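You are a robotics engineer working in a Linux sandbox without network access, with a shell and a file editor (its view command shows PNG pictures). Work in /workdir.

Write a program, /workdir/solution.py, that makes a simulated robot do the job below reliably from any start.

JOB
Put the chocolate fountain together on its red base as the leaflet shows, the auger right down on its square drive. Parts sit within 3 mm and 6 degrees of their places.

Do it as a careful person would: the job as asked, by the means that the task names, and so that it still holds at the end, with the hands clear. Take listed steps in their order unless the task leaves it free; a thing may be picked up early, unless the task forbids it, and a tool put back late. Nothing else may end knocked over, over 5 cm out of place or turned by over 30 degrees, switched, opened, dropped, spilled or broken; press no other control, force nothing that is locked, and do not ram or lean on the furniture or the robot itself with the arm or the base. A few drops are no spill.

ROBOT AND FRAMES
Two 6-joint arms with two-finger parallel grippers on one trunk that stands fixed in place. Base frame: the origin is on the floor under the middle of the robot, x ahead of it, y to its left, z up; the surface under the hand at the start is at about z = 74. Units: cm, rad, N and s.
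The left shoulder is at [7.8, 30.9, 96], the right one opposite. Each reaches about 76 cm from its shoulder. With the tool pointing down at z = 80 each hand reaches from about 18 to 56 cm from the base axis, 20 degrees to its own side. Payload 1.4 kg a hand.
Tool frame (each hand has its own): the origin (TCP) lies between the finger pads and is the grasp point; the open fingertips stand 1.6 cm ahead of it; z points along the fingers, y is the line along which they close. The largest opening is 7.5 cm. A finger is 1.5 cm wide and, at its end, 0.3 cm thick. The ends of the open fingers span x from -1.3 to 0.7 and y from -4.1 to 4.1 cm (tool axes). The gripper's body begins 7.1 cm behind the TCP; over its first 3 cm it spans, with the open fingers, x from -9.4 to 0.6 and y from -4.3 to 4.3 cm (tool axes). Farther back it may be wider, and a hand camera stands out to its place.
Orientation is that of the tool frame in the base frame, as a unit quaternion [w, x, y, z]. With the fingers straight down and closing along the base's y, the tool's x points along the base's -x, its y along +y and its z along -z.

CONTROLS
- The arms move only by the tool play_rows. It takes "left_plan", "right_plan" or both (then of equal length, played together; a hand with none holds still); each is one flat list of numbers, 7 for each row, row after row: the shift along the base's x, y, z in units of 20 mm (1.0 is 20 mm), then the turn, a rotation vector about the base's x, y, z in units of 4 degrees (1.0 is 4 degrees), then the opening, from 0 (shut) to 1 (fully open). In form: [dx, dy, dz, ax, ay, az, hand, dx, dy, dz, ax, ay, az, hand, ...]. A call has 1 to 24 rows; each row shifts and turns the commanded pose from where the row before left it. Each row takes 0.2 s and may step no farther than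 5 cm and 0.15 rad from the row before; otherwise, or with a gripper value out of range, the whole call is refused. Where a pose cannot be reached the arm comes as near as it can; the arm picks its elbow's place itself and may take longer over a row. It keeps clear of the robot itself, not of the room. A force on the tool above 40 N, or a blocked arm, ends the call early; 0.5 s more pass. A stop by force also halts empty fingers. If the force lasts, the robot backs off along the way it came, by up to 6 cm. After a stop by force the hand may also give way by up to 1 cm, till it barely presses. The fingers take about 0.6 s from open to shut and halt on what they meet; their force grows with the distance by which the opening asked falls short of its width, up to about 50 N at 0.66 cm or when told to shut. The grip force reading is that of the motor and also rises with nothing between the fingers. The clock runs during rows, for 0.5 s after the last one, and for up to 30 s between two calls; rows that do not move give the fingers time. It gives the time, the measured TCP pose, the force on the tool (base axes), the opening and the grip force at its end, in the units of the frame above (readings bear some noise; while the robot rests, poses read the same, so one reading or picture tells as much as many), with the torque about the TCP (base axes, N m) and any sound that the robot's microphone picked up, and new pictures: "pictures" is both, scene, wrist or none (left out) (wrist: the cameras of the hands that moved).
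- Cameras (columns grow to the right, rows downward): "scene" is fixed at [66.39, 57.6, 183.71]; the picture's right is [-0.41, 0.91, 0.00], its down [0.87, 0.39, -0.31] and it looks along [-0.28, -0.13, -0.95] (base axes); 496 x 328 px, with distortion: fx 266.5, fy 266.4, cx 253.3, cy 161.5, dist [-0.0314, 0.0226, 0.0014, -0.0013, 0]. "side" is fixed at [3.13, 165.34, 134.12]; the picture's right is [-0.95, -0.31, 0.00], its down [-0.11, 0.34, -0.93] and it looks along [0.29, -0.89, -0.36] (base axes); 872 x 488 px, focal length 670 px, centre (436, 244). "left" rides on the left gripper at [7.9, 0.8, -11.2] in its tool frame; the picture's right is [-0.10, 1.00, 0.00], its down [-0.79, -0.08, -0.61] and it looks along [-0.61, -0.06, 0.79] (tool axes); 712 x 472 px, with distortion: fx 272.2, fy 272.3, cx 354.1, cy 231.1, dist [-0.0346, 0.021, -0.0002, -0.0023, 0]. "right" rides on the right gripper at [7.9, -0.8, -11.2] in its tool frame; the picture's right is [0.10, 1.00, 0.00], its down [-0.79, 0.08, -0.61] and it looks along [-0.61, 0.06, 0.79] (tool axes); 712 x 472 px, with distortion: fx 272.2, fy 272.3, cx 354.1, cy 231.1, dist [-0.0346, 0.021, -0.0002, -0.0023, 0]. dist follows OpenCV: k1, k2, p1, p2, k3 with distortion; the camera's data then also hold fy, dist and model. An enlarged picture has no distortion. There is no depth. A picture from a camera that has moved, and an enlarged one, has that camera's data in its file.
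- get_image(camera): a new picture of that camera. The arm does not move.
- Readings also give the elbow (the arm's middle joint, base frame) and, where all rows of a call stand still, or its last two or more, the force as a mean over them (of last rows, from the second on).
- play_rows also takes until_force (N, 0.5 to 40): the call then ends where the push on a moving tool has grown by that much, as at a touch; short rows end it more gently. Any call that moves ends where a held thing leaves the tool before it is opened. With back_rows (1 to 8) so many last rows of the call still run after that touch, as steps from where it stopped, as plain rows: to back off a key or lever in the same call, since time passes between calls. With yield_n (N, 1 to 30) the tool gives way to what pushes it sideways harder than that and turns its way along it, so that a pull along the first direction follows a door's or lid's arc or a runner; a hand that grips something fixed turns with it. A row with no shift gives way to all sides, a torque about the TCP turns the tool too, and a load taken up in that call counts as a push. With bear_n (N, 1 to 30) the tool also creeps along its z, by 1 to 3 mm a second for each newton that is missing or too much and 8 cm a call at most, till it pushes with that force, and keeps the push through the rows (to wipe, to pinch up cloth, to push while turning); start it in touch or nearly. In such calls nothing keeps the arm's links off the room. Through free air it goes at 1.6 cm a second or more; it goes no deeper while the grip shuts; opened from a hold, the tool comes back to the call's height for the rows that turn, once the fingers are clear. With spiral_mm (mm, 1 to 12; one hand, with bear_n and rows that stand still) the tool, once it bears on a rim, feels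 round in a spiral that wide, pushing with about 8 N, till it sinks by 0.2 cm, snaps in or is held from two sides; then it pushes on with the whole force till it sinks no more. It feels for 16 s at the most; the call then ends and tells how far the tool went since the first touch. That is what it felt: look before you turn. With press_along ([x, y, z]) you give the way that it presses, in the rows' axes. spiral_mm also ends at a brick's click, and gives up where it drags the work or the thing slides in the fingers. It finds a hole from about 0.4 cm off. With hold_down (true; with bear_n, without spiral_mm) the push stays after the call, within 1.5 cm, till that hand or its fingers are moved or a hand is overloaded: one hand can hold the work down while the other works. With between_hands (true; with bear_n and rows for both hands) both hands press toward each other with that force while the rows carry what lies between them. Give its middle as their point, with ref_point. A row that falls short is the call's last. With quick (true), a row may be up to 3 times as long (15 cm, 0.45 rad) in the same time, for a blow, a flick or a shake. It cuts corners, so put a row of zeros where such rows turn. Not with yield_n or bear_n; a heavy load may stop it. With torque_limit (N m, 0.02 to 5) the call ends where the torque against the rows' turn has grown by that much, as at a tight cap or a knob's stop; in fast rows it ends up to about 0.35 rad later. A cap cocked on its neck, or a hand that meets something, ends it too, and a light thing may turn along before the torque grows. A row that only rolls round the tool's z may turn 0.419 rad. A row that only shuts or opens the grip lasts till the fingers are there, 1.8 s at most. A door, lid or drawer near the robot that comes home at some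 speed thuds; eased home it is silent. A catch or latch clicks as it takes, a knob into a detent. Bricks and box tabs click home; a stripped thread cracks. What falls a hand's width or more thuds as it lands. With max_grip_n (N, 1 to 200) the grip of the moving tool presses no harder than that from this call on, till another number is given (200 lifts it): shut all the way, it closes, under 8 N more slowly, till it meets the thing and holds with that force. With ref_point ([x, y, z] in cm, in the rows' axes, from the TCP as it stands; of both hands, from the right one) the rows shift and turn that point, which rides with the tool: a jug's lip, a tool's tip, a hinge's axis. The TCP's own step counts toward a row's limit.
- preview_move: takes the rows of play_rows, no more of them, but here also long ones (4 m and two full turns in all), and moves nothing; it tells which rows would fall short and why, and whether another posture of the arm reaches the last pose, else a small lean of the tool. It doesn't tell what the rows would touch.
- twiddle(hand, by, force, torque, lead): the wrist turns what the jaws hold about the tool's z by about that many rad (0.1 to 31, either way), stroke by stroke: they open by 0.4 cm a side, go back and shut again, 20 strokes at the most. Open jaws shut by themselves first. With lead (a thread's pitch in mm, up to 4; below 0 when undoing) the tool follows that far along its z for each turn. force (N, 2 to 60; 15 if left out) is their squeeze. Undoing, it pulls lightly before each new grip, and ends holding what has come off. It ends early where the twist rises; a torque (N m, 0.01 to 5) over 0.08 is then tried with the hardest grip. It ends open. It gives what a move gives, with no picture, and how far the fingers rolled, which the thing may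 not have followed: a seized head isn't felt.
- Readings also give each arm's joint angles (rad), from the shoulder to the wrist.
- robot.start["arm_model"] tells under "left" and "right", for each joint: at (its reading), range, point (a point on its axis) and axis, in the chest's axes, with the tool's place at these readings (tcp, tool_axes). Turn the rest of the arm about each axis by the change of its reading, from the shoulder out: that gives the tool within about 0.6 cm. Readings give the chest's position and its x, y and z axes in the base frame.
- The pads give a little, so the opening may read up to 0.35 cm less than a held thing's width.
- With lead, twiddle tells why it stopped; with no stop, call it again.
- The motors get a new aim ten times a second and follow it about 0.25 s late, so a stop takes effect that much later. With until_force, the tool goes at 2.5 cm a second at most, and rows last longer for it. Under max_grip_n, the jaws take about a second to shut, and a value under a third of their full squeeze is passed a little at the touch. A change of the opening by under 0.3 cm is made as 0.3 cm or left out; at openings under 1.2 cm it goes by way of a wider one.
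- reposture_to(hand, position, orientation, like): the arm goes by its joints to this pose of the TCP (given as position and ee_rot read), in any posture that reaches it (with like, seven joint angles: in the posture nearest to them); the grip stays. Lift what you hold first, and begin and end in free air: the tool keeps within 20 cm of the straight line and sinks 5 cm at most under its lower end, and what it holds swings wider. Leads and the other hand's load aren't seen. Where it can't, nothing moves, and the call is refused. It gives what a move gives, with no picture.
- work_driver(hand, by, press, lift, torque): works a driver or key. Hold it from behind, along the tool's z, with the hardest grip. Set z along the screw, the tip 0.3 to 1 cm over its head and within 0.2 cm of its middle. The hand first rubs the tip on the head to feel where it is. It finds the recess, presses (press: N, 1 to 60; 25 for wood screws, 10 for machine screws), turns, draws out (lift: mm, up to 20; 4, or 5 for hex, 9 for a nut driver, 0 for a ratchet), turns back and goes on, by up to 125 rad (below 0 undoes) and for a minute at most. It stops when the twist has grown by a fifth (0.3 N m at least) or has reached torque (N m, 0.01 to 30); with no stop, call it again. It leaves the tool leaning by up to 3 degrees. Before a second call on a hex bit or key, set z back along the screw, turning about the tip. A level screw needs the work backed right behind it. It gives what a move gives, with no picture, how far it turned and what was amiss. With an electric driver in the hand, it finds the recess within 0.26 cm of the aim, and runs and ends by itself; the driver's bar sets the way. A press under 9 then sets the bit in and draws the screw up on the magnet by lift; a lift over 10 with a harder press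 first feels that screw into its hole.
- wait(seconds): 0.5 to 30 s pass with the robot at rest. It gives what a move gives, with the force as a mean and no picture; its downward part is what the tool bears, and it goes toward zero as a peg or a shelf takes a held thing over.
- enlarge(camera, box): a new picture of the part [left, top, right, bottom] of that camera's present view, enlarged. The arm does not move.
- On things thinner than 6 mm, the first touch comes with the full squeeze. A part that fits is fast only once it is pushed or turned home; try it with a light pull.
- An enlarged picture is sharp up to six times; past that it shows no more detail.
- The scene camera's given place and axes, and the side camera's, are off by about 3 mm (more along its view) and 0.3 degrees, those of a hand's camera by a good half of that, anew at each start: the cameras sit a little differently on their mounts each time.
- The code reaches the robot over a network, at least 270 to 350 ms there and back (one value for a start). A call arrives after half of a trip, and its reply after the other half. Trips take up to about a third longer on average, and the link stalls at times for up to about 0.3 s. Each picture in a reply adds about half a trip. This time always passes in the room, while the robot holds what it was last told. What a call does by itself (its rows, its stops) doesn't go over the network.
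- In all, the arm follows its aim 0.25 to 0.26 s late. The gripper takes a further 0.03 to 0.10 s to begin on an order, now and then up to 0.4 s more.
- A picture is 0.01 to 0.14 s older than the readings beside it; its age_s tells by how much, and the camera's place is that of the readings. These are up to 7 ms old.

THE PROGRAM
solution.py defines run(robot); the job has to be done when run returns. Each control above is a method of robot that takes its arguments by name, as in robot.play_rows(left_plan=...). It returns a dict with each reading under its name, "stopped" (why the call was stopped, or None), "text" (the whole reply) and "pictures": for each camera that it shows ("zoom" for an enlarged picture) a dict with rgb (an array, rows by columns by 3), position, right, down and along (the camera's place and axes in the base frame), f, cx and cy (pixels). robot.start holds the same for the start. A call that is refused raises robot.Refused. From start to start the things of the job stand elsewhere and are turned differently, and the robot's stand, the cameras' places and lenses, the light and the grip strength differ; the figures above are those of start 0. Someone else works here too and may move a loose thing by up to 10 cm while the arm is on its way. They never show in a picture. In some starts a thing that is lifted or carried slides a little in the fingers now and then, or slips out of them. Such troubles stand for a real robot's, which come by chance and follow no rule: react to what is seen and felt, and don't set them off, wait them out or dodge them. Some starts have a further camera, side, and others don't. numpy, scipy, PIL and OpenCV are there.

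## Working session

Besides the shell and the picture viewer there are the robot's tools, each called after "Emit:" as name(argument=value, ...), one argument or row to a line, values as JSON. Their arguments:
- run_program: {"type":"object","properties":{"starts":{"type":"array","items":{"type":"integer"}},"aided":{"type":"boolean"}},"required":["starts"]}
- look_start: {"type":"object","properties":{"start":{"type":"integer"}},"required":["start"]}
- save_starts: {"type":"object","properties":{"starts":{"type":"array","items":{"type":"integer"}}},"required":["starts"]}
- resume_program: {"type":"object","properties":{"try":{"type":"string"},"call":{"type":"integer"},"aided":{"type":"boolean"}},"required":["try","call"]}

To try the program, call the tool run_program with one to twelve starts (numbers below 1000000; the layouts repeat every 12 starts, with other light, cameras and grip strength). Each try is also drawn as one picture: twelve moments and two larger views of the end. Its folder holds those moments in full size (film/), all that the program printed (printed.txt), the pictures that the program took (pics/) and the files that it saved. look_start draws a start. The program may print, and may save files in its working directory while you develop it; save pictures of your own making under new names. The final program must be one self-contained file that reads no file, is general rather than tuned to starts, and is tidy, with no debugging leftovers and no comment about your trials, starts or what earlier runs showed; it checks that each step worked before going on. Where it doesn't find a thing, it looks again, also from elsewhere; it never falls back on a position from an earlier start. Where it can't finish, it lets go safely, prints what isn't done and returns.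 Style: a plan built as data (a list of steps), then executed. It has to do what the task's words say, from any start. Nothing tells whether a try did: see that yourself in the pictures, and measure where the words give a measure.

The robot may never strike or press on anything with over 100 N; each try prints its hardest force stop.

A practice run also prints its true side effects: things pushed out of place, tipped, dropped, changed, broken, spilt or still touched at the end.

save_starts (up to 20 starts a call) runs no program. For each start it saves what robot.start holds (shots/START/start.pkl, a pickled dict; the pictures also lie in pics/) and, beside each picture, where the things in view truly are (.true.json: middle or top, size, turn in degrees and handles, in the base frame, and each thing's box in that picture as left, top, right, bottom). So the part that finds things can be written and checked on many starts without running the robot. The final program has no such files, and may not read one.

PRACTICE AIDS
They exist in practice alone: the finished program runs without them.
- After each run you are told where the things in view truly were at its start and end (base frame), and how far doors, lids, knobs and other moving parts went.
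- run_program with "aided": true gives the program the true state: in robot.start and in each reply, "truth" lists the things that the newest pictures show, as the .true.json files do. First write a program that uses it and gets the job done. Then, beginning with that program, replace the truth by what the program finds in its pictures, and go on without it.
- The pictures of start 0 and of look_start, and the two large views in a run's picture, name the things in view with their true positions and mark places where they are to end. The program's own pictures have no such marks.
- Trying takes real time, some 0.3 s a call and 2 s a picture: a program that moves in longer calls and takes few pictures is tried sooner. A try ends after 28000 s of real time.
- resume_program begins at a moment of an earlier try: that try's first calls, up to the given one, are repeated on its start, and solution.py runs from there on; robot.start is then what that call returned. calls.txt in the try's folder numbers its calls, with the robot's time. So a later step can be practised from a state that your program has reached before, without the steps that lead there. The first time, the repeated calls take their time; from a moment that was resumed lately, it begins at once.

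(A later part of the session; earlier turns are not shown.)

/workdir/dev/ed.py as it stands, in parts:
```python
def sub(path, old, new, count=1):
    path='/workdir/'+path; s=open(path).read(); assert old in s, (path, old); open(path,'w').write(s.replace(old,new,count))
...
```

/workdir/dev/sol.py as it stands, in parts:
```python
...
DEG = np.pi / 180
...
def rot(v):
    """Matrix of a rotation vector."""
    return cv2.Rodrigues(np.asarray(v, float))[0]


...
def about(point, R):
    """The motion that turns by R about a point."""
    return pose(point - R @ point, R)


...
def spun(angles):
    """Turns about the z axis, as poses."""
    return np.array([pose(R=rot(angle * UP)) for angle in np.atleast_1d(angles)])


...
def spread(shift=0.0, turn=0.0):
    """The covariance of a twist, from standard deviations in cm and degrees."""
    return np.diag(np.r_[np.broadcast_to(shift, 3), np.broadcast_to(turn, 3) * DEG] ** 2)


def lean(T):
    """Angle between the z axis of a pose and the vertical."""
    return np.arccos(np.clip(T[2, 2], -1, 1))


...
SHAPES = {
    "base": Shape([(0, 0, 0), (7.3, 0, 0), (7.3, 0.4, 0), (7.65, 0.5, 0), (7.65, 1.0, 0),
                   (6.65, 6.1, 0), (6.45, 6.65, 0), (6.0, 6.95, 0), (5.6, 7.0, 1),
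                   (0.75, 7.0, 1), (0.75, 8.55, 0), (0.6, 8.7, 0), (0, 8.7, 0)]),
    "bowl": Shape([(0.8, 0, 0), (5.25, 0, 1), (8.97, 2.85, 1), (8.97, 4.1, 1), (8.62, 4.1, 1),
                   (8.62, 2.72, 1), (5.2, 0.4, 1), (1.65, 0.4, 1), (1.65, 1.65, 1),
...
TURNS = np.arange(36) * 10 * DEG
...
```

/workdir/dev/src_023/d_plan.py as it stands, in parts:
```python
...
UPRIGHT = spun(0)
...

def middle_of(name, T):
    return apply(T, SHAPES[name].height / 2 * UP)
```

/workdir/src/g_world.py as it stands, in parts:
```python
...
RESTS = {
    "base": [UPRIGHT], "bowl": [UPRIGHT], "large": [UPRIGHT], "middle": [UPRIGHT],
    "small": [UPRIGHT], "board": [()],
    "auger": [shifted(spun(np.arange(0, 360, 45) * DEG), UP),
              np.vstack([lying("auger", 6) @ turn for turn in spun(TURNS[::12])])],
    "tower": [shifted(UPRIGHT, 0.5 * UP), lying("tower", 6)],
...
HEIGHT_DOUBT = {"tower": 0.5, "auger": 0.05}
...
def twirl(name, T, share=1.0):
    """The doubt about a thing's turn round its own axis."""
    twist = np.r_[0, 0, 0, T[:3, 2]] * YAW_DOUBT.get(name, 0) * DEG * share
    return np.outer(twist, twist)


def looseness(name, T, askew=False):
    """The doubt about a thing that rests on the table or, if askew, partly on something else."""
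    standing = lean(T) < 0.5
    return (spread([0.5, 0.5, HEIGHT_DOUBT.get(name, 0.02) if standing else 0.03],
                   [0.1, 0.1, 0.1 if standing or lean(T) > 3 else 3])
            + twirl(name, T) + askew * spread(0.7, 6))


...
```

```bash
cd /workdir; cat src/f_planner.py; cat dev/an51.py dev/an44.py dev/an61.py dev/util.py dev/hook.py
```

```text
# ---------------------------------------------------------------- planning

TURNS = np.arange(36) * 10 * DEG
HOPELESS = 40
COLUMN = Shape([(0, 0, 0), (6, 0, 0), (6, 14, 0), (0, 14, 0)])
STAND = Post([(12, 52, 0), (12, 52, 7)]), pose([3.7, 0, 82.4])
ROBOT = [("stand", *STAND), *(("shoulder", COLUMN, pose([6, y, 88])) for y in (30, -30))]

Choice = namedtuple("Choice", "cost arm grasp grip", defaults=[None] * 3)


def backed(tools, share=1.0):
    """Tool poses drawn up and a little back, clear of what lay between the fingers."""
    way, across = 6 * UP - tools[..., :3, 2] * [1.5, 1.5, 0], tools[..., :3, 1]
    return shifted(tools, share * (way - across * (way * across).sum(-1, keepdims=True)))


def seat_of(step, poses):
    """Where a part is to end."""
    guide = "drive" if step.part == "auger" and "drive" in poses else "base"
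    return pose([*poses[step.onto][:2, 3], poses["base"][2, 3] + step.seat],
                rot(yaw(poses[guide]) * UP))


def rise_of(step, T, poses):
    """How far a part has to be lifted from a pose to come free."""
    on_base = np.hypot(*(T[:2, 3] - poses["base"][:2, 3])) < 2
    return max(2.6, on_base * (poses["base"][2, 3] + step.gates[0][0] + 1.3 - T[2, 3]))


def grasps_of(step):
    """Tool poses in the part's frame, by kind and turn; each kind's cost and grip."""
    grips, first = zip(*(
        (grip, pose(grip.point, tool_axes(0, tilt * DEG) @ rot(roll * DEG * UP))
         @ pose(np.negative(grip.touch)))
        for grip in step.grips for tilt in grip.tilts for roll in grip.rolls))
    return spun(TURNS) @ np.array(first)[:, None], 0.25 * np.arange(len(grips)), grips


def room(arm, tools, width, poses, close=(), load=None):
    """The least gaps at each tool pose: to the things, and to the table and close things."""
    centres, radii = arm.balls(tools, width)
    if load is not None:
        shape, hold = load
        rims = np.vstack([circle(r, 18) + z * UP for r, z in zip(shape.r, shape.z) if r])
        centres = np.concatenate([centres, apply_each(tools, apply(hold, rims))], 1)
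        radii = np.r_[radii, np.full(len(rims), 0.1)]
    gaps = np.array([np.full(len(tools), 9.0), (centres[..., 2] - radii).min(1) - TABLE])
    for name, shape, T in [*((name, BULK[name], T) for name, T in poses.items()), *ROBOT]:
        own = apply(inv(T), centres)
        near = (np.hypot(own[..., 0], own[..., 1]) - radii < shape.radius + 5) & (
            abs(own[..., 2] - shape.height / 2) - radii < shape.height / 2 + 5)
        gap = np.full(near.shape, 9.0)
        gap[near] = shape.distance(own[near])
        kind = int(name in close)
        gaps[kind] = np.minimum(gaps[kind], (gap - radii).min(1))
    return gaps


def strain(arm, tools, spare=0.15):
    """The cost of the arm's postures; infinite where it has not some reach to spare."""
    q, stretch = arm.solve(tools)
    leeway = np.minimum(q - arm.chain.limits[0], arm.chain.limits[1] - q).min(1)
    cost = (0.8 / np.maximum(stretch, 0.1) + 0.1 / np.maximum(leeway, 0.01)
            + 0.6 * (q[:, 4] - np.pi / 2) ** 2 + 0.2 * q[:, 5] ** 2)
    return np.where((stretch > spare) & (leeway > 0.05), cost, np.inf)


def handling(arm, step, T, tools, grip, poses):
    """The cost of taking or leaving a part at a pose with each of some tool poses."""
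    rise = rise_of(step, T, poses)
    others = {name: P for name, P in poses.items() if name != step.part}
    ways = [(backed(tools, share), {**others, step.part: T}) for share in (0, 0.5, 1)]
    ways += [(shifted(tools, share * rise * UP), others) for share in (0.5, 1)]
    cost = np.max([strain(arm, way) for way, _ in ways], 0) + 3 * abs(tools[:, 2, 1])
    for failed in arm.shunned:
        cost += 2 * (np.linalg.norm(tools[:, :3, :3] - failed[:3, :3], axis=(1, 2)) < 0.2)
    crowding = np.zeros(len(tools))
    for way, things in ways:
        free = np.isfinite(cost + crowding)
        if free.any():
            wide, tight = room(arm, way[free], gape(grip), things, [step.part])
            crowding[free] = np.maximum(crowding[free], np.where(
                (wide > 0.5) & (tight > 0), 0.6 * np.maximum(2.2 - wide, 0) ** 2, np.inf))
    return cost + crowding


def grasp_costs(arm, step, T, poses, wanted=None):
    """The cost of handling a part at a pose, by kind of grasp and turn."""
    grasps, _, grips = grasps_of(step)
    costs = np.full(grasps.shape[:2], np.inf)
    for grip in step.grips:
        kinds = np.array([g is grip for g in grips]) & (True if wanted is None else wanted)
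        if kinds.any():
            costs[kinds] = handling(arm, step, T, (T @ grasps[kinds]).reshape(-1, 4, 4), grip,
                                    poses).reshape(-1, len(TURNS))
    return costs


def cheapest(arm, step, costs):
    grasps, liking, grips = grasps_of(step)
    costs = costs + liking[:, None]
    kind, turn = np.unravel_index(costs.argmin(), costs.shape)
    return Choice(costs[kind, turn], arm, grasps[kind, turn], grips[kind])


def seating_costs(arm, step, poses):
    """The cost of putting a part in its place, by the grasp that holds it."""
    costs = grasp_costs(arm, step, seat_of(step, poses), poses)
    period = len(TURNS) // 4 if step.part == "auger" and "drive" in poses else 1
    return np.min([np.roll(costs, k, 1) for k in range(0, len(TURNS), period)], 0)


def best_turn(arm, step, T, poses, by=5):
    """How to turn a held part about its axis to leave it at a pose: the cost and the turn."""
    turns = spun(np.arange(0, 360, by) * DEG)
    costs = handling(arm, step, T, T @ turns @ inv(arm.hold), arm.grip, poses)
    return costs.min(), turns[costs.argmin()]


def seating_turn(arm, step, poses):
    return best_turn(arm, step, seat_of(step, poses), poses, 90 if step.twists else 5)


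def ground_of(poses):
    """The part of the table that the things show to be there."""
    feet = [T[:2, 3] + way * BULK[name].radius * (name != "board")
            for name, T in poses.items() for way in spun(TURNS)[:, :2, 0]]
    return Solid([(x, y, z) for x, y in feet for z in (0, 2 * TABLE)])


def free_spots(name, radius, poses, ground):
    """Spots that lie on the table's known ground and leave a part clear of other things."""
    spots = np.array([(x, y, TABLE) for x in range(20, 80, 3) for y in range(-60, 90, 3)])
    spots = spots[ground.distance(spots) < 0.5 - min(radius, 3.5)]
    for other, T in poses.items():
        for height in (0.5, 2, 4) if other != name else ():
            spots = spots[BULK[other].distance(apply(inv(T), spots + height * UP)) > radius + 2]
            spots = spots[np.hypot(*(spots - middle_of(other, T))[:, :2].T) > radius + 2]
    return spots


class Prospect:
    """The ways to bring a part to its place, once the parts before it are in theirs."""

    def __init__(self, arms, step, poses):
        self.arms, self.step, self.poses, self.later = arms, step, poses, dict(poses)
        for earlier in PLAN[:list(STEPS).index(step.part)]:
            self.later[earlier.part] = seat_of(earlier, self.later)
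        self.seating = {arm: seating_costs(arm, step, self.later) for arm in arms}
        self.least = min(costs.min() for costs in self.seating.values())

    def direct(self, T, error=0):
        """The best grasp that takes the part from a pose straight to its place."""
        things = {name: shifted(P, error) for name, P in self.later.items()}
        return min((cheapest(arm, self.step, costs + grasp_costs(
            arm, self.step, shifted(T, error), things, np.isfinite(costs).any(1)))
            for arm, costs in self.seating.items()), key=lambda choice: choice.cost)

    def worst(self, T):
        """The cost of that, should the robot stand a little off from where it seems to."""
        return max(self.direct(T, error).cost for error in circle(1.5, 5))

    def stopover(self, T, able, leaving, ground, may_lie=True):
        """The best choice that leaving(pose) offers for a pose on the table, and that pose."""
        name, best = self.step.part, (Choice(np.inf), None)
        placing = [arm for arm in self.arms if np.isfinite(self.seating[arm]).any()] or able
        ways = [(UPRIGHT, BULK[name].radius, 12, 50)]
        if name in SIDE and may_lie:
            ways.append((lying(name, 30), max(BULK[name].height / 2, 3), 3, 12))
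        for rests, radius, fewest, most in ways:
            spots = free_spots(name, radius, self.poses, ground)
            awkward = 0.15 * np.linalg.norm(spots - T[:3, 3], axis=1)
            for group in (able, placing):
                far = np.array([np.hypot(*(spots - arm.chain.hub)[:, :2].T) for arm in group])
                awkward += np.maximum(abs(far - 48) - 10, 0).min(0)
            for rank, spot in enumerate(spots[np.argsort(awkward)][:most]):
                for rest in rests:
                    P = shifted(rest, spot - middle_of(name, rest) * [1, 1, 0])
                    choice = leaving(P)
                    if choice.cost + min(self.least, HOPELESS) < best[0].cost:
                        cost = choice.cost + min(self.direct(P).cost, HOPELESS)
                        if cost < best[0].cost:
                            best = choice._replace(cost=cost), P
                if rank >= fewest and best[0].cost < HOPELESS:
                    return best
        return best

    def detour(self, ground, due):
        """The best grasp and pose for first moving the part to where it can be taken later on."""
        step = self.step._replace(grips=self.step.grips + self.step.spares)
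        T = self.poses[step.part]
        taking = {arm: grasp_costs(arm, step, T, self.poses) for arm in self.arms}
        able = [arm for arm in self.arms if np.isfinite(taking[arm]).any()]

        def leaving(P):
            return min((cheapest(arm, step, taking[arm] + grasp_costs(
                arm, step, P, self.poses, np.isfinite(taking[arm]).any(1)).min(1)[:, None])
                for arm in able), key=lambda choice: choice.cost)

        if not able:
            return Choice(np.inf), None
        return self.stopover(T, able, leaving, ground, may_lie=due or lean(T) > 0.5)

    def refuge(self, arm, ground):
        """The best pose on the table for the part as a hand holds it."""
        return self.stopover(arm.held, [arm], lambda P: Choice(
            best_turn(arm, self.step, P, self.poses)[0]), ground)[1]


def waypoints(arm, ends):
    """Poses that a way between two others might pass: above them, and scattered round them."""
    hub, chance, tools = arm.chain.hub, np.random.default_rng(0), []
    for T in ends:
        out = (T[:3, 3] - hub) * [1, 1, 0]
        for radius, height in product((99, 60, 50, 40), np.arange(T[2, 3] + 3, 122, 3)):
            inward = out * min(0, radius / np.linalg.norm(out) - 1)
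            tools.append(shifted(T, (height - T[2, 3]) * UP + inward))
        for size in np.linspace(0.2, 1, 70):
            swivel, turn, tip, far, high = size * chance.uniform(-1, 1, 5)
            R = rot(0.8 * turn * UP) @ T[:3, :3] @ rot([0, 0.5 * tip, 0])
            point = T[:3, 3] + unit(out) * 7 * (far - size) + (14 * size + 12 * high) * UP
            tools.append(about(hub, rot(0.5 * swivel * UP)) @ pose(point, R))
    return np.array(tools)


def route(arm, goal, poses):
    """A short path of tool poses that keeps the arm and its load clear of the things."""
    ends = np.array([arm.tool, goal])

    def gaps(tools):
        wide, low = room(arm, tools, arm.width, poses, load=arm.burden)
        return np.minimum(wide, low + 0.5)

    def free(tools, margin):
        away = np.linalg.norm(tools[:, None, :3, 3] - ends[:, :3, 3], axis=2)
        need = np.minimum((at_ends - 0.3 + 0.06 * margin * away).min(1), margin)
        return (np.isfinite(strain(arm, tools)) | (away.min(1) < 2.5)) & (gaps(tools) >= need)

    at_ends, passes = gaps(ends), waypoints(arm, ends)
    for margin in arm.margin * np.array([1, 0.7, 0.45]):
        nodes = np.vstack([ends, passes[free(passes, margin)]])
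        places = np.c_[nodes[:, :3, 3], 6 * nodes[:, :3, :3].reshape(-1, 9)]
        lengths, lines = np.linalg.norm(places[:, None] - places, axis=2) + 4, {}
        while len(lines) < 600:
            way, before = [1], dijkstra(lengths, indices=0, return_predecessors=True)[1]
            while way[0] > 0:
                way.insert(0, before[way[0]])
            if way[0] < 0:
                break
            legs = list(zip(way, way[1:]))
            for a, b in set(legs) - set(lines):
                lines[a, b] = arm.line(nodes[a], nodes[b], 2.8, 0.12)
                if not free(lines[a, b], margin).all():
                    lengths[a, b] = np.inf
                    lengths[a, 2:] += 0.5 * (a > 1)
                    lengths[2:, b] += 0.5 * (b > 1)
            if all(lengths[leg] < np.inf for leg in legs):
                return np.vstack([lines[leg] for leg in legs])
    raise Setback(f"the {arm.side} arm finds no free way")
from util import *
from plantest import desc
def world_before(run,n):
    st,log,snaps,pic=load(run)
    s=[s for s in snaps if s[0]<=n][-1]; w=world_at(st,s[2]); w.missing=[]
    return w,s[0],st
if __name__=='__main__':
  run,part=sys.argv[1:3]
  for n in map(int,sys.argv[3:]):
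    w,n0,st=world_before(run,n); step=STEPS[part]
    for a in w.arms: a.shunned=[]
    if part not in w.poses: print(n0,'held'); continue
    pr=Prospect(w.arms,step,w.poses); T=w.poses[part]; c=pr.direct(T)
    g=ground_of(world_at(st,load(run)[2][0][2]).poses)
    t0=time.time(); c2,spot=pr.detour(g,False)
    sp=step._replace(grips=step.grips+step.spares)
    print(n0,T[:3,3],round(lean(T)/DEG),'base',w.poses['base'][:2,3],'worst',round(pr.worst(T),1),'direct',desc(c,T),'| detour',desc(c2,T),None if spot is None else spot[:3,3],f'{time.time()-t0:.0f}s','taking now',[round(float(grasp_costs(a,sp,T,w.poses).min()),1) for a in w.arms])
from util import *
import sol
class Cam(Stub):
    def get_image(s,camera): return {'pictures':{'scene':s.p}}
def scene(run,n):
    st,log,snaps,pic=load(run); r=Cam(st); r.p=pic(n); w=World(r)
    last=[l[2] for l in log[:n] if 'left_position' in l[2]][-1]
    for a in w.arms: a.heed({**last,"stopped":None})
    return w,w.scene_view(),true_things(st['truth']),st
if __name__=='__main__':
    w,v,P,st=scene('18/128',5)
    for n in ('base','bowl','large','middle','small','board','auger'): w.poses[n]=shifted(P[n],[-.15,.6,0])
    w.missing=['tower','crown']
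    seeds=[]; _s=sol.scan
    def sc(view,maps,parts,spots):
        r=_s(view,maps,parts,spots); seeds.extend((s,shifted(parts[0][1],sh)) for s,sh in r); sc.maps=maps; sc.spots=spots; return r
    sol.scan=sc
    for leads in w.leads('tower',v,*WHOLE_TABLE):
        seeds.sort(key=lambda s:-s[0]); d=[np.linalg.norm(middle_of('tower',T)[:2]-[33,-23.7]) for s,T in seeds]
        print([(i,round(seeds[i][0],2),round(d[i],1)) for i in range(len(d)) if d[i]<2][:6],[round(s,2) for s,_ in seeds[:10]])
        print([(middle_of('tower',f.pose).round(),round(f.merit,2),round(w.credit(v,f),2)) for f in leads])
        im=draw(v,[],k=2)
        for s,T in seeds[:25]: im=draw(v,[(SHAPES['tower'],T)],im,k=2)
        seeds.clear()
    m=cv2.resize((sc.maps.max(0)*255).astype(np.uint8),None,fx=2,fy=2); m=np.dstack([m]*3)
    for p in v.project(sc.spots)*2: m[int(p[1]),int(p[0])]=(255,0,0)
    tile([im,m],'/tmp/a.png',2,.8)
from an44 import *
run,name=sys.argv[1:3]
w,v,P,st=scene(run,5); log=load(run)[1]; tr={NAMES[t['name']]:t for t in st['truth']+log[4][2]['truth'] if t['name'] in NAMES}
print('eye',v.eye)
for n in list(w.missing):
    true=np.array(tr[n]['centre'][:2])
    place=(w.poses['board'][:3,3],14) if n=='auger' else WHOLE_TABLE
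    seeds=[]; _s=sol.scan
    def sc(view,maps,parts,spots):
        r=_s(view,maps,parts,spots); seeds.extend((s,shifted(parts[0][1],sh)) for s,sh in r); sc.maps=maps; sc.spots=spots; return r
    sol.scan=sc
    leads=next(w.leads(n,v,*place)); sol.scan=_s
    d=[np.linalg.norm(middle_of(n,f.pose)[:2]-true) for f in leads]
    if n==name:
        seeds.sort(key=lambda s:-s[0]); dd=[np.linalg.norm(middle_of(n,T)[:2]-true) for s,T in seeds]
        print([(i,round(seeds[i][0],2),round(dd[i],1)) for i in range(len(dd)) if dd[i]<2][:6],[(round(s,2),T[:2,3].round()) for s,T in seeds[:10]])
        for i in [i for i in range(len(dd)) if dd[i]<2][:3]:
            f=Fit(v,[(SHAPES[n],seeds[i][1])],looseness(n,seeds[i][1]),w.others(n)).refine(); print(f.pose[:3,3],f.merit,f.support,f.count,w.halo(v,f.parts,f.others),w.is_free(n,f.pose))
        for f in leads: f.refine(); print('lead',f.pose[:3,3],f.merit,f.count,w.halo(v,f.parts,f.others))
        m=cv2.resize((sc.maps.max(0)*255).astype(np.uint8),None,fx=2,fy=2); m=np.dstack([m]*3)
        for p in v.project(sc.spots)*2: m[int(p[1]),int(p[0])]=(255,0,0)
        tile([draw(v,[],k=2),m],'/tmp/a.png',2,.8); break
    hit=[i for i,x in enumerate(d) if x<1.6]
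    if hit: w.adopt(n,leads[hit[0]])
import sys,pickle,json,time,glob,os
sys.path.insert(0,'/workdir/dev')
from sol import *
from logio import read_log
from PIL import Image
np.set_printoptions(suppress=True,linewidth=200,precision=2)
NAMES={'fountain base':'base','fountain bowl':'bowl','fountain auger':'auger','fountain tower':'tower','large fountain tier':'large','middle fountain tier':'middle','small fountain tier':'small','fountain crown':'crown','peg board':'board'}
def true_things(lst):
    out={}
    for t in lst:
        n=NAMES.get(t['name'])
        if n and t['tilt']<3: out[n]=pose([*t['centre'][:2],t['foot_top_z'][0]],rot([0,0,t['yaw']*DEG]))@pose([0,0.4*(n=='base'),0])
    return out
def read_pose(r,side):
    q=r[side+'_ee_rot']; return pose(r[side+'_position'],Rotation.from_quat([q[1],q[2],q[3],q[0]]).as_matrix())
def rgb_of(view): return np.clip((view.image/16)**2-12,0,255).astype(np.uint8)
def draw(view,parts,im=None,col=(255,0,255),k=1,others=()):
    if im is None: im=cv2.resize(rgb_of(view),None,fx=k,fy=k,interpolation=cv2.INTER_CUBIC)
    if parts:
        p,_=outline(view,parts,others,most=3000)
        for a in (view.project(p)+.5)*k-.5: cv2.circle(im,tuple((a*16).astype(int)),8,col,-1,cv2.LINE_AA,4)
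    return im
def tile(ims,out,cols=2,scale=1):
    H=max(i.shape[0] for i in ims);W=max(i.shape[1] for i in ims);M=np.zeros((H*((len(ims)+cols-1)//cols),W*cols,3),np.uint8)
    for k,i in enumerate(ims): M[k//cols*H:k//cols*H+i.shape[0],k%cols*W:k%cols*W+i.shape[1]]=i
    if scale!=1: M=cv2.resize(M,None,fx=scale,fy=scale,interpolation=cv2.INTER_AREA)
    Image.fromarray(M).save(out)
def start_of(i):
    s=pickle.load(open(f'/workdir/shots/{i}/start.pkl','rb')); L={}
    for f in glob.glob(f'/workdir/shots/{i}/pics/*.true.json'):
        for t in json.load(open(f))['things']: L[t['name']]=t
    s['truth']=list(L.values()); return s
class Stub:
    def __init__(s,start): s.start=start
def load(d):
    d=glob.glob('/workdir/runs/%03d_start%s'%(int(str(d).split('/')[0]),(str(d).split('/')+['*'])[1]))[0]
    st,log,snaps=read_log(d+'/log.pkl')
    def pic(n):
        """picture of call number n (1-based, as printed)"""
        p=dict(list(log[n-1][2]['pictures'].values())[0]); p['rgb']=cv2.imdecode(p['rgb'],1); return p
    return st,log,snaps,pic
def world_at(st,snap):
    w=World(Stub(st)); w.poses.update(snap['poses']); w.doubt=snap['doubt'].copy(); w.fountain=list(snap['fountain'])
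    for a,d in zip(w.arms,snap['arms']): a.__dict__.update({k:copy(v) for k,v in d.items()})
    return w
def paint(view,parts,others=(),k=2,width=.7):
    im=cv2.resize(rgb_of(view),None,fx=k,fy=k,interpolation=cv2.INTER_CUBIC)
    p,t=outline(view,parts,others); px,n=in_picture(view,p,t); o,s=view.find_edges(px,n,2); l=(s*np.exp(-.5*(o/width)**2)).max(1)
    for a,v in zip((px+.5)*k-.5,l): cv2.circle(im,tuple((a*16).astype(int)),12,(int(255*(1-v)),0,int(255*v)),-1,cv2.LINE_AA,4)
    return im


# ---- development hook
import pickle, time, os, traceback
import builtins
_TRACE = []
def tprint(*a):
    if not _TRACE: _TRACE.append(open('trace.txt', 'w'))
    builtins.print(*a, file=_TRACE[0], flush=True)
def print(*a):
    builtins.print(*a); tprint('###', *a)
class Tap:
    def __init__(s, robot):
        s.r, s.start, s.Refused, s.log, s.truth, s.n = robot, robot.start, robot.Refused, [], {}, 0
        s.file = open('log.pkl', 'wb'); pickle.dump(robot.start, s.file); s.note(robot.start); s.spent = {}; s.time = 0; s.last = robot.start
    def note(s, r):
        for t in r.get('truth') or []: s.truth[t['name']] = t
        s.fresh = {t['name'] for t in r.get('truth') or []}
    def __getattr__(s, name):
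        def call(**k):
            t0 = time.time(); r = getattr(s.r, name)(**k); s.n += 1; s.spent[name] = s.spent.get(name, 0) + time.time() - t0
            if r.get('pictures'): s.note(r)
            keep = dict(r); keep['pictures'] = {c: {**p, 'rgb': cv2.imencode('.png', p['rgb'])[1]} for c, p in (r.get('pictures') or {}).items()}
            pickle.dump(('call', (name, k, keep)), s.file); s.last = r; s.time = r.get('time_s', getattr(s, 'time', 0))
            if r.get('stopped'): print('   STOPPED', s.n, r['stopped'][:70])
            return r
        return call
LONG={'base':'fountain base','bowl':'fountain bowl','auger':'fountain auger','tower':'fountain tower','large':'large fountain tier','middle':'middle fountain tier','small':'small fountain tier','crown':'fountain crown','board':'peg board'}
def versus(tap, name, T):
    t = tap.truth.get(LONG.get(name))
    if t is None or name == 'drive': return ''
    c = apply(T, [0, 0, t['size'][2] / 2]); g = np.array(t['centre'], float)
    if name == 'base': g[:2] += rot([0, 0, t['yaw'] * DEG])[:2, 1] * 0.4
    return f"err{np.round(c - g, 2).tolist()} tilt {lean(T) / DEG:.1f}/{t['tilt']}" + (f" yaw {wrap(yaw(T) - t['yaw'] * DEG) / DEG:.0f}" if name in ('auger', 'board') else '')
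def overlay(view, fits, fn):
    im = cv2.resize(np.clip((view.image / 16) ** 2 - 12, 0, 255).astype(np.uint8), None, fx=1.5, fy=1.5, interpolation=cv2.INTER_CUBIC)
    for name, (parts, others, col, txt) in fits.items():
        p, _ = outline(view, parts, others)
        px = (view.project(p) + .5) * 1.5 - .5
        for a in px: cv2.circle(im, tuple((a * 16).astype(int)), 8, col, -1, cv2.LINE_AA, 4)
        if len(px): cv2.putText(im, txt, tuple(px.mean(0).astype(int)), 0, .45, (255, 255, 0), 1, cv2.LINE_AA)
    cv2.putText(im, fn, (4, 14), 0, .5, (255, 255, 0), 1, cv2.LINE_AA)
    cv2.imwrite(fn, im[..., ::-1], [cv2.IMWRITE_JPEG_QUALITY, 85])
def snapshot(w):
    return dict(poses=dict(w.poses), doubt=w.doubt.copy(), fountain=list(w.fountain), arms=[{k: copy(v) for k, v in a.__dict__.items() if k not in ('robot', 'chain', 'grip')} for a in w.arms])
SNAPS = []
_look = World.look
def look(self, arm, *a, **k):
    tap = self.robot; pickle.dump(('snap', (tap.n, arm.side, snapshot(self))), tap.file); before = arm.tool; hold = arm.hold
    view, fits = _look(self, arm, *a, **k)
    d = arm.tool[:3, 3] - before[:3, 3]
    tprint(f"  look {tap.n} {arm.side[0]} w{arm.width} {np.round(arm.tool[:3, 3], 1).tolist()} corr {np.round(d, 2).tolist()} {np.linalg.norm(rotvec(arm.tool[:3, :3] @ before[:3, :3].T)) / DEG:.2f}deg", ' '.join(f"{n}:{f.support:.2f}/{f.count}" for n, f in fits.items()))
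    if arm.load and hold is not None:
        T = arm.tool @ arm.hold
        tprint(f"      held {arm.load} off seat {np.round((T - seat_of(next(s for s in PLAN if s.part == arm.load), self.poses))[:3, 3], 2).tolist()} moved {np.round(arm.tool[:3, :3] @ (arm.hold - hold)[:3, 3], 2).tolist()} {np.linalg.norm(rotvec(arm.hold[:3, :3] @ hold[:3, :3].T)) / DEG:.1f}deg", versus(tap, arm.load, T) if LONG[arm.load] in tap.fresh else '', '|', versus(tap, self.fountain[-1], self.poses[self.fountain[-1]]).split(' tilt')[0])
    riders = view.riders; view.riders = riders[:4]; show = {}
    for n, f in fits.items():
        T = arm.tool @ arm.hold if n == arm.load else self.poses.get(n, f.pose)
        show[n] = ([(SHAPES[n], T)], self.others(n) + ([(SHAPES[arm.load], arm.tool @ arm.hold)] if arm.load and n != arm.load else []), (0, 255, 255) if n == arm.load else (255, 0, 255) if f.merit > .45 else (255, 0, 0), f"{n} {f.support:.2f}")
    overlay(view, show, f"look{tap.n:04d}.jpg"); view.riders = riders
    return view, fits
World.look = look
_search = Fit.search
def _hunt(self, name, *a, _h=World.hunt, **k):
    seen = []; outer = Fit.search
    def search(f, *aa, **kk):
        r = _search(f, *aa, **kk); seen.append(r); return r
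    Fit.search = search; t0 = time.time()
    try: ok = _h(self, name, *a, **k)
    finally: Fit.search = outer
    tprint(f"  hunt {self.robot.n} {name} {bool(ok)} {time.time() - t0:.1f}s", [(*np.round(f.pose[:2, 3]).astype(int).tolist(), round(float(f.merit), 2)) for f in seen], versus(self.robot, name, ok.pose) if ok else '')
    return ok
World.hunt = _hunt
def _glance(self, _g=Hands.glance):
    seen = []; names = self.world.loose; t0 = time.time()
    def search(f, *aa, **kk):
        r = _search(f, *aa, **kk); seen.append(r); return r
    Fit.search = search
    try: _g(self)
    finally:
        Fit.search = _search
        tprint(f"  glance {self.world.robot.n} {time.time() - t0:.1f}s", ' '.join(f"{n}:{f.support:.2f}/{f.count}" for n, f in zip(names, seen)))
Hands.glance = _glance
def _trace(cls, name):
    f = getattr(cls, name)
    def g(self, *a, **k):
        tap = getattr(self, 'world', self).robot
        def s(x):
            if isinstance(x, Choice): return f"{x.arm.side} t{np.arccos(-x.grasp[2, 2]) / DEG:.0f} c{x.cost:.1f} w{x.grip.width}"
            if isinstance(x, Step): return x.part
            if isinstance(x, Arm): return x.side
            if isinstance(x, np.ndarray): return np.round(x[:3, 3], 2).tolist() if x.shape == (4, 4) else ''
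            return '' if callable(x) or isinstance(x, View) else round(x, 2) if isinstance(x, float) else x
        tprint(f"{name} {tap.n} t={getattr(tap, 'time', 0):.0f}", *[s(x) for x in a]); r = f(self, *a, **k)
        if name == 'read_turn': tprint('   turn', a[2], round(r.merit, 2), round(yaw(r.pose) / DEG % 90, 1), np.round(r.twist, 2), versus(tap, a[2], r.pose)); overlay(r.view, {'d': (r.parts, [], (255, 0, 255), '')}, f'look{tap.n:04d}_turn.jpg')
        return r
    setattr(cls, name, g)
for _n in 'take set_down lower put_away seat thread home inspect park chase read_twirl'.split(): _trace(Job, _n)
_trace(World, 'read_turn')
_carry = Arm.carry
def carry(self, T, pace=0.7, learn=True):
    _carry(self, T, pace, learn); d = self.held - T
    tprint(f"        carry {self.robot.n} z{T[2, 3] - 74:.2f} miss {np.round(d[:3, 3] * 10).astype(int).tolist()}{'' if learn else ' *'}")
Arm.carry = carry
_run = run
def run(robot):
    tap = Tap(robot); t0 = time.time()
    try: _run(tap)
    except Exception: print(traceback.format_exc())
    finally:
        print(f'real {time.time() - t0:.0f}s calls {tap.n} cpu {time.process_time():.0f}', {k: round(v) for k, v in tap.spent.items()})
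        tap.file.close()
```

```bash
cd /workdir; cat dev/an50.py; cd dev; timeout 500 python3 an50.py 2>&1 | tail -60
```

```text
from util import *
for d in sorted(sum((glob.glob(f'/workdir/runs/{r}_start*') for r in sys.argv[1:]),[])):
    try: st,log,snaps=read_log(d+'/log.pkl')
    except Exception as e: continue
    shut={}
    for i,(name,k,r) in enumerate(log):
        for side in('left','right'):
            if side+'_plan' in k:
                if k[side+'_plan'][-1]==0 and side not in shut: shut[side]=(i+1,r['time_s'],r[side+'_position'])
                elif k[side+'_plan'][-1]>0: shut.pop(side,None)
                if r.get('stopped') and 'left the tool' in r['stopped']:
                    print(os.path.basename(d),i+1,r['time_s'],r[side+'_position'],'shut',shut.get(side),r['stopped'][:30],[(t['name'],t['centre'],t['tilt']) for t in r.get('truth') or [] if np.linalg.norm(np.subtract(t['centre'],r[side+'_position'])[:2])<9])
```

```bash
cd /workdir; cat src/e_arm.py; cat dev/drops.py
```

```text
# ------------------------------------------------------------------ one arm

# How far a hand's error drifts as the arm moves, and the least step of each joint (rad).
DRIFT = spread(0.08, 0.12)
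LEAST_STEP = np.array([0.7, 1.5, 1.5, 2, 2, 4]) / 1000


class Stuck(Exception):
    """The job cannot be finished."""


class Setback(Exception):
    """A step did not work and has to be looked at again."""


class Lost(Setback):
    """A thing has to be sought afresh."""

    def __init__(self, name, last, why="is not where it was"):
        super().__init__(f"the {name} {why}")
        self.name, self.last = name, last


def gape(grip):
    """How far the fingers open for a grip."""
    return min(grip.width + 2.2, 3.3 * grip.width, Arm.WIDEST)


def hand_balls(width):
    """Balls (x, y, z, radius) that stand for a hand, in the tool's frame."""
    finger = [(0.38, 0.15, 1.28, 0.32), (-0.45, 0.15, 1.28, 0.32), (0.3, 0.3, 0.3, 0.4),
              (-0.9, 0.3, 0.3, 0.4), (0.1, 0.5, -1, 0.6), (-1.4, 0.5, -1, 0.6),
              (-0.1, 0.8, -2.5, 0.8), (-2.2, 0.8, -2.5, 0.8),
              *((x, 1.1, -4.3, 1.1) for x in (-0.4, -2.2, -4)),
              *((x, 1.2, -6.5, 1.3) for x in (-0.6, -3, -5.5, -8))]
    return np.array([*((x, side * (width / 2 + y), z, r)
                       for x, y, z, r in finger for side in (-1, 1)),
                     *((x, y, -8.2, 1.15) for x in np.linspace(-8.4, -0.4, 7) for y in (-1, 1)),
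                     *((x, y, -8.4, 1.5) for x in (-8, -4.4, -0.8) for y in (-3.2, 3.2)),
                     (-8, 0, -10.5, 2.2), (-4.4, 0, -10.8, 3.3), (-4.4, 0, -13.8, 3.2),
                     (0.5, 0, -12.2, 1.2), (3, 0, -12.2, 1.2), (5.5, 0, -12.2, 1.4),
                     (8.7, 0, -12.1, 1.75)])


class Arm:
    """One arm: its readings, what the pictures have shown of its errors, and its moves.

    The errors are a twist of its stand, each joint's zero and backlash, a twist of the hand
    and a further one that drifts as the arm moves.
    """

    STAND, ZERO, LASH, HAND, DRIFT = (slice(6 * i, 6 * i + 6) for i in range(5))
    ERRORS = 30
    WIDEST, CLOSE = 7.5, 2.0

    def __init__(self, robot, side):
        self.robot, self.side, self.chain = robot, side, Chain(robot.start, side)
        self.errors = np.zeros(self.ERRORS)
        self.errors[self.LASH] = np.array([0.1, 0.1, 0.03, 0.03, 0.06, 0.03]) * DEG
        self.friction = np.array([4.0, 15, 13, 12, 11, 9]) / 1000
        self.sag, self.slack = np.zeros(6), np.zeros(6)
        self.q, self.width = self.reading(robot.start)
        self.aim, self.opening, self.travel = self.q, self.WIDEST, 0.0
        self.mount = inv(self.chain.forward(self.q)) @ camera_pose(robot.start["pictures"][side])
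        self.load = self.hold = self.grip = self.lifted = None
        self.margin, self.shunned = 2 * self.CLOSE, []

    @property
    def held(self):
        """Where the held part is."""
        return self.tool @ self.hold

    def carry(self, T, pace=0.7, learn=True):
        """Bring the held part to a pose."""
        self.move(T @ inv(self.hold), pace, learn)

    @property
    def burden(self):
        return (BULK[self.load], self.hold) if self.load else None

    def reading(self, reply):
        """The joint angles, made finer with the tool's pose, and the fingers' gap."""
        w, *xyz = reply[self.side + "_ee_rot"]
        q = np.array(reply[self.side + "_joint angles"], float)[JOINTS]
        T, scale = self.chain.forward(q), np.array([1, 1, 1, 20, 20, 20])
        miss = np.r_[reply[self.side + "_position"] - T[:3, 3],
                     rotvec(Rotation.from_quat([*xyz, w]).as_matrix() @ T[:3, :3].T)] * scale
        J = self.chain.jacobian(q) * scale[:, None]
        finer = q + np.linalg.solve(J.T @ J + 30 * np.eye(6), J.T @ miss)
        return finer, reply[self.side + "_width"]

    def first_doubt(self):
        """Covariance of the errors: turns of some degrees that shift the tool but little."""
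        doubt = np.zeros((self.ERRORS, self.ERRORS))
        for part, block in ((self.STAND, spread(1.5, 1.5)),
                            (self.ZERO, np.eye(6) * (2.5 * DEG) ** 2),
                            (self.LASH, np.eye(6) * (0.06 * DEG) ** 2),
                            (self.HAND, spread(0.25, 0.4)), (self.DRIFT, DRIFT)):
            doubt[part, part] = block
        H = self.slopes(self.tool[:3, 3])[:3]
        return doubt - doubt @ H.T @ np.linalg.solve(H @ doubt @ H.T + 0.8 * np.eye(3), H @ doubt)

    def ends(self):
        return (twisted(self.errors[self.STAND], self.chain.hub),
                twisted(self.errors[self.HAND] + self.errors[self.DRIFT], np.zeros(3)))

    @property
    def angles(self):
        """The joint angles less the backlash."""
        return self.q - self.errors[self.LASH] * self.slack

    @property
    def tool(self):
        """Where the tool truly is."""
        stand, hand = self.ends()
        return stand @ self.chain.forward(self.angles + self.errors[self.ZERO]) @ hand

    def slopes(self, pivot):
        """How the tool's true pose, as a twist about a pivot, changes with the errors."""
        tool = self.tool
        to_pivot = lever(tool[:3, 3], pivot)
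        joints = to_pivot @ self.chain.jacobian(self.angles + self.errors[self.ZERO])
        hand = to_pivot @ np.kron(np.eye(2), tool[:3, :3])
        return np.hstack([lever(self.chain.hub, pivot), joints, -joints * self.slack, hand, hand])

    def solve(self, tools):
        """Joint angles for true tool poses, and how much farther the arm could stretch."""
        stand, hand = self.ends()
        q, stretch = self.chain.inverse(inv(stand) @ tools @ inv(hand))
        return q - self.errors[self.ZERO], stretch

    def balls(self, tools, width):
        """Centres and radii of the balls that stand for the hand and the arm at some poses."""
        hand = hand_balls(width)
        _, points, axes = self.chain.frames(self.solve(tools)[0] + self.errors[self.ZERO])
        elbow, pitch, wrist = points[:, 2], points[:, 3], points[:, 4]
        links = [wrist, wrist + 6.5 * axes[:, 4] * self.chain.signs[4],
                 *(pitch + share * (elbow - pitch) for share in np.linspace(0, 1, 6))]
        centres = [apply_each(tools, hand[:, :3]), apply(self.ends()[0], np.stack(links, 1))]
        return np.concatenate(centres, 1), np.r_[hand[:, 3], np.full(len(links), 4.3)]

    def line(self, start, goal, pace, turn=0.1):
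        """Tool poses from one to another, round the shoulder, slow at both ends."""
        hub, places, tilts = self.chain.hub, [], []
        for T in (start, goal):
            x, y, z = T[:3, 3] - hub
            bearing, heading = np.arctan2(y, x), np.arctan2(-T[0, 1], T[1, 1])
            places.append([bearing, np.hypot(x, y), z, bearing + wrap(heading - bearing)])
            tilts.append(rot(-heading * UP) @ T[:3, :3])
        first, change = np.array(places[0]), np.subtract(places[1], places[0])
        tip = rotvec(tilts[1] @ tilts[0].T)
        length = np.linalg.norm([change[0] * max(first[1], places[1][1]), *change[1:3]])
        angle = np.hypot(change[3], np.linalg.norm(tip))
        count = int(np.ceil(max(length / pace, angle / turn, 0.1)))
        steps = np.r_[0.4, 0.8, np.ones(count - 1), 0.7, 0.35] if count > 1 else np.ones(1)
        path = []
        for share in np.cumsum(steps) / steps.sum():
            bearing, radius, z, heading = first + share * change
            path.append(pose(hub + [radius * np.cos(bearing), radius * np.sin(bearing), z],
                             rot(heading * UP) @ rot(share * tip) @ tilts[0]))

    def follow(self, path, learn=True):
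        """Go through true tool poses, leading each joint by its friction and backlash."""
        at, aim, way, aims = self.angles, self.aim, np.zeros(6), []
        for target in np.clip(self.solve(path)[0], *self.chain.limits):
            moves = abs(target - at) > LEAST_STEP
            way, at = np.where(moves, np.sign(target - at), way), np.where(moves, target, at)
            lead = self.sag + way * (self.friction + self.errors[self.LASH])
            aim = np.where(moves, target + lead, aim)
            aims.append(aim)
        self.play(aims)
        if learn:
            short = np.clip(at - self.angles, -0.012, 0.012) * abs(way)
            self.sag = self.sag + 0.35 * short
            self.friction = np.clip(self.friction + 0.15 * short * way, 0.002, 0.03)

    def play(self, aims):
        """Send rows that command the joints to each aim in turn."""
        last, rows = self.chain.forward(self.aim), []
        for T in self.chain.frames(np.array(aims))[0]:
            row = np.r_[(T - last)[:3, 3] / 2, rotvec(T[:3, :3] @ last[:3, :3].T) / (4 * DEG)]
            count = 1 + int(max(np.linalg.norm(row[:3]) / 2.4, np.linalg.norm(row[3:]) / 2.1))
            rows += [[*(row / count), self.opening / self.WIDEST]] * count
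            last = T
        self.aim = aims[-1]
        for chunk in np.array_split(np.array(rows), 1 + (len(rows) - 1) // 24):
            self.heed(self.robot.play_rows(**{self.side + "_plan": chunk.ravel().tolist()}))

    def rest(self):
        """Wait till the arm has stopped swinging."""
        for _ in range(4):
            before = self.chain.forward(self.q)
            self.heed(self.robot.wait(seconds=0.5))
            if np.linalg.norm((self.chain.forward(self.q) - before)[:3, 3]) < 0.2:
                break

    def heed(self, reply):
        """Take in the readings, and react to a stop or to the loss of the held part."""
        q, self.width = self.reading(reply)
        self.slack = np.clip(self.slack + (q - self.q) / (0.12 * DEG), -1, 1)
        self.travel += float(np.linalg.norm(q - self.q))
        self.q = q
        if reply["stopped"]:
            self.aim = q
        if self.load and ("left the tool" in str(reply["stopped"])
                          or self.width < max(self.grip.width - 0.9, 0.25 * self.grip.width)):
            dropped, self.load = self.load, None
            self.open_to(gape(self.grip))
            raise Lost(dropped, self.held)
        if reply["stopped"]:
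            raise Setback(f"the {self.side} arm was {reply['stopped']}")

    def move(self, goal, pace, learn=True):
        self.follow(self.line(self.tool, goal, pace), learn)

    def settle(self, goal, point):
        """Move till a point of the tool is right where a goal pose has it."""
        for _ in range(4):
            miss = apply(goal, point) - apply(self.tool, point)
            askew = np.linalg.norm(rotvec(goal[:3, :3] @ self.tool[:3, :3].T))
            if np.hypot(*miss[:2]) < 0.18 and abs(miss[2]) < 0.13 and askew < 1.2 * DEG:
                return
            self.move(goal, 1.0)

    def relax(self):
        """Stop pushing on whatever the hand touches."""
        self.play([self.q + self.sag + np.clip(self.aim - self.q - self.sag, -0.5 * self.friction,
                                               0.5 * self.friction)])

    def open_to(self, width):
        self.opening = float(width)
        self.play([self.aim] * 2)

# ---- injected drops
_rng = np.random.default_rng()
_DROP = {n for n, p in dict(auger=.8, tower=.9).items() if _rng.random() < p}
_travel = Hands.travel
def travel(self, arm, goal):
    if arm.load in _DROP:
        name = arm.load; _DROP.discard(name); path = route(arm, goal, self.poses); self.parked.pop(arm, None)
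        k = int(min(_rng.integers(1, 6), len(path) - 2))
        arm.follow(path[:max(k, 1)]); arm.load = None; arm.opening = gape(arm.grip); arm.follow(path[k:k + 2])
        print('INJECTED drop', name, self.world.robot.n, np.round(arm.held[:3, 3], 1).tolist())
        raise Lost(name, arm.held)
    return _travel(self, arm, goal)
Hands.travel = travel
_carry_out = carry_out
def carry_out(job, steps):
    if steps[0].part == 'large': raise Stuck('TEST ENDS: tower is on')
    _carry_out(job, steps)
```

```bash
cd /workdir; PYTHONPATH=dev python3 - <<'E'
from ed import *
sub('src/d_plan.py','''def middle_of(name, T):''','''def propped(name):
    """Poses with one side of the foot on the table and the other up on something."""
    edge = np.array([SHAPES[name].r[1], 0, 0])
    return np.array([turn @ about(edge, rot([0, tilt * DEG, 0]))
                     for tilt in (12, 24) for turn in spun(TURNS[::3])])


def is_propped(T):
    return 5 * DEG < lean(T) < 45 * DEG


def middle_of(name, T):''')
sub('src/g_world.py','''    "base": [UPRIGHT], "bowl": [UPRIGHT], "large": [UPRIGHT], "middle": [UPRIGHT],
    "small": [UPRIGHT], "board": [()],
''','''    "base": [UPRIGHT],
    **{name: [UPRIGHT, propped(name)] for name in ("bowl", "large", "middle", "small")},
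    "board": [()],
''')
sub('src/g_world.py','''    standing = lean(T) < 0.5
    return (spread([0.5, 0.5, HEIGHT_DOUBT.get(name, 0.02) if standing else 0.03],
                   [0.1, 0.1, 0.1 if standing or lean(T) > 3 else 3])
            + twirl(name, T) + askew * spread(0.7, 6))
''','''    standing = lean(T) < 0.5
    return (spread([0.5, 0.5, HEIGHT_DOUBT.get(name, 0.02) if standing else 0.03],
                   [0.1, 0.1, 0.1 if standing or lean(T) > 3 else 3])
            + twirl(name, T) + askew * spread(0.7, 6) + is_propped(T) * spread(0.3, 4))
''')
E
python3 build.py dev/hook.py; cd dev; timeout 500 python3 an50.py 018 020 023 024 025 2>&1 | cut -c1-260; grep -n "" ../runs/025_start114/calls.txt | sed -n 344,356p | cut -c1-150
```

```text
018_start128 72 165.1 [59.49, 29.3, 81.14] shut (69, 159.0, [65.72, 29.12, 75.37]) stopped in row 5 (left hand):  [('fountain bowl', [62.2, 29.4, 76.1], 0)]
018_start128 130 270.8 [69.54, 25.45, 77.52] shut (127, 265.0, [78.14, 19.79, 75.48]) stopped in row 6 (left hand):  [('fountain crown', [76.5, 22.0, 75.3], 0)]
018_start25 37 67.0 [29.95, 70.46, 82.15] shut (34, 61.4, [30.0, 74.39, 77.62]) stopped in row 4 (left hand):  [('fountain bowl', [28.5, 67.5, 76.1], 0)]
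020_start152 63 116.2 [58.66, 29.05, 80.91] shut (59, 109.7, [65.2, 28.87, 75.39]) stopped in row 5 (left hand):  [('fountain bowl', [62.3, 29.2, 76.1], 0)]
023_start84 438 844.0 [53.69, 52.29, 79.78] shut (437, 841.1, [53.81, 52.38, 77.6]) stopped in row 7 (left hand):  [('small fountain tier', [53.5, 52.3, 75.6], 0)]
023_start86 85 168.4 [33.05, 13.28, 90.5] shut (69, 127.9, [64.26, 26.27, 76.87]) stopped in row 14 (left hand): [('fountain bowl', [27.0, 18.5, 27.1], 77)]
023_start93 317 504.4 [55.99, 48.63, 92.35] shut (313, 497.0, [58.39, 49.86, 77.98]) stopped in row 6 (left hand):  [('small fountain tier', [57.1, 49.2, 75.6], 0)]
024_start99 291 476.6 [34.14, -35.28, 81.78] shut (290, 473.9, [33.85, -35.21, 78.9]) stopped in row 7 (right hand): [('middle fountain tier', [34.7, -35.5, 75.6], 0)]
025_start114 346 615.3 [58.91, -5.09, 89.35] shut (342, 608.0, [66.35, -5.64, 77.89]) stopped in row 9 (right hand): [('small fountain tier', [60.5, -3.8, 77.0], 20), ('fountain crown', [56.8, -9.0, 75.3], 0)]
025_start118 49 89.1 [61.44, 11.47, 84.12] shut (45, 80.6, [70.19, 8.7, 77.19]) stopped in row 6 (left hand):  [('fountain crown', [63.7, 10.9, 75.3], 0)]
025_start118 125 245.2 [54.86, 25.41, 80.44] shut (121, 235.4, [62.08, 13.96, 76.87]) stopped in row 8 (left hand):  [('fountain crown', [58.5, 20.7, 75.3], 0)]
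025_start118 204 392.7 [41.07, 15.37, 96.2] shut (200, 385.4, [40.54, 17.42, 84.1]) stopped in row 5 (left hand):  [('fountain tower', [40.8, 15.4, 81.7], 0)]
025_start118 349 652.9 [36.9, -29.47, 80.36] shut (348, 650.4, [36.9, -29.53, 78.24]) stopped in row 7 (left hand):  [('middle fountain tier', [37.1, -30.4, 75.6], 0)]
025_start119 375 616.2 [62.32, -8.75, 85.0] shut (371, 609.5, [63.78, -7.56, 77.82]) stopped in row 6 (right hand): [('small fountain tier', [63.4, -8.5, 75.6], 0)]
025_start119 398 665.5 [62.18, -8.85, 86.98] shut (394, 658.4, [62.7, -8.45, 77.88]) stopped in row 7 (right hand): [('small fountain tier', [62.6, -8.4, 75.6], 0)]
344:344 611.7 s wait
345:345 612.1 s get_image
346:346 615.3 s play_rows
347:347 617.0 s play_rows
348:348 622.7 s play_rows
349:349 628.4 s play_rows
350:350 628.7 s get_image
351:351 629.9 s enlarge
352:352 630.6 s enlarge
353:353 631.3 s enlarge
354:354 631.9 s enlarge
355:355 632.5 s enlarge
356:356 634.1 s enlarge
```

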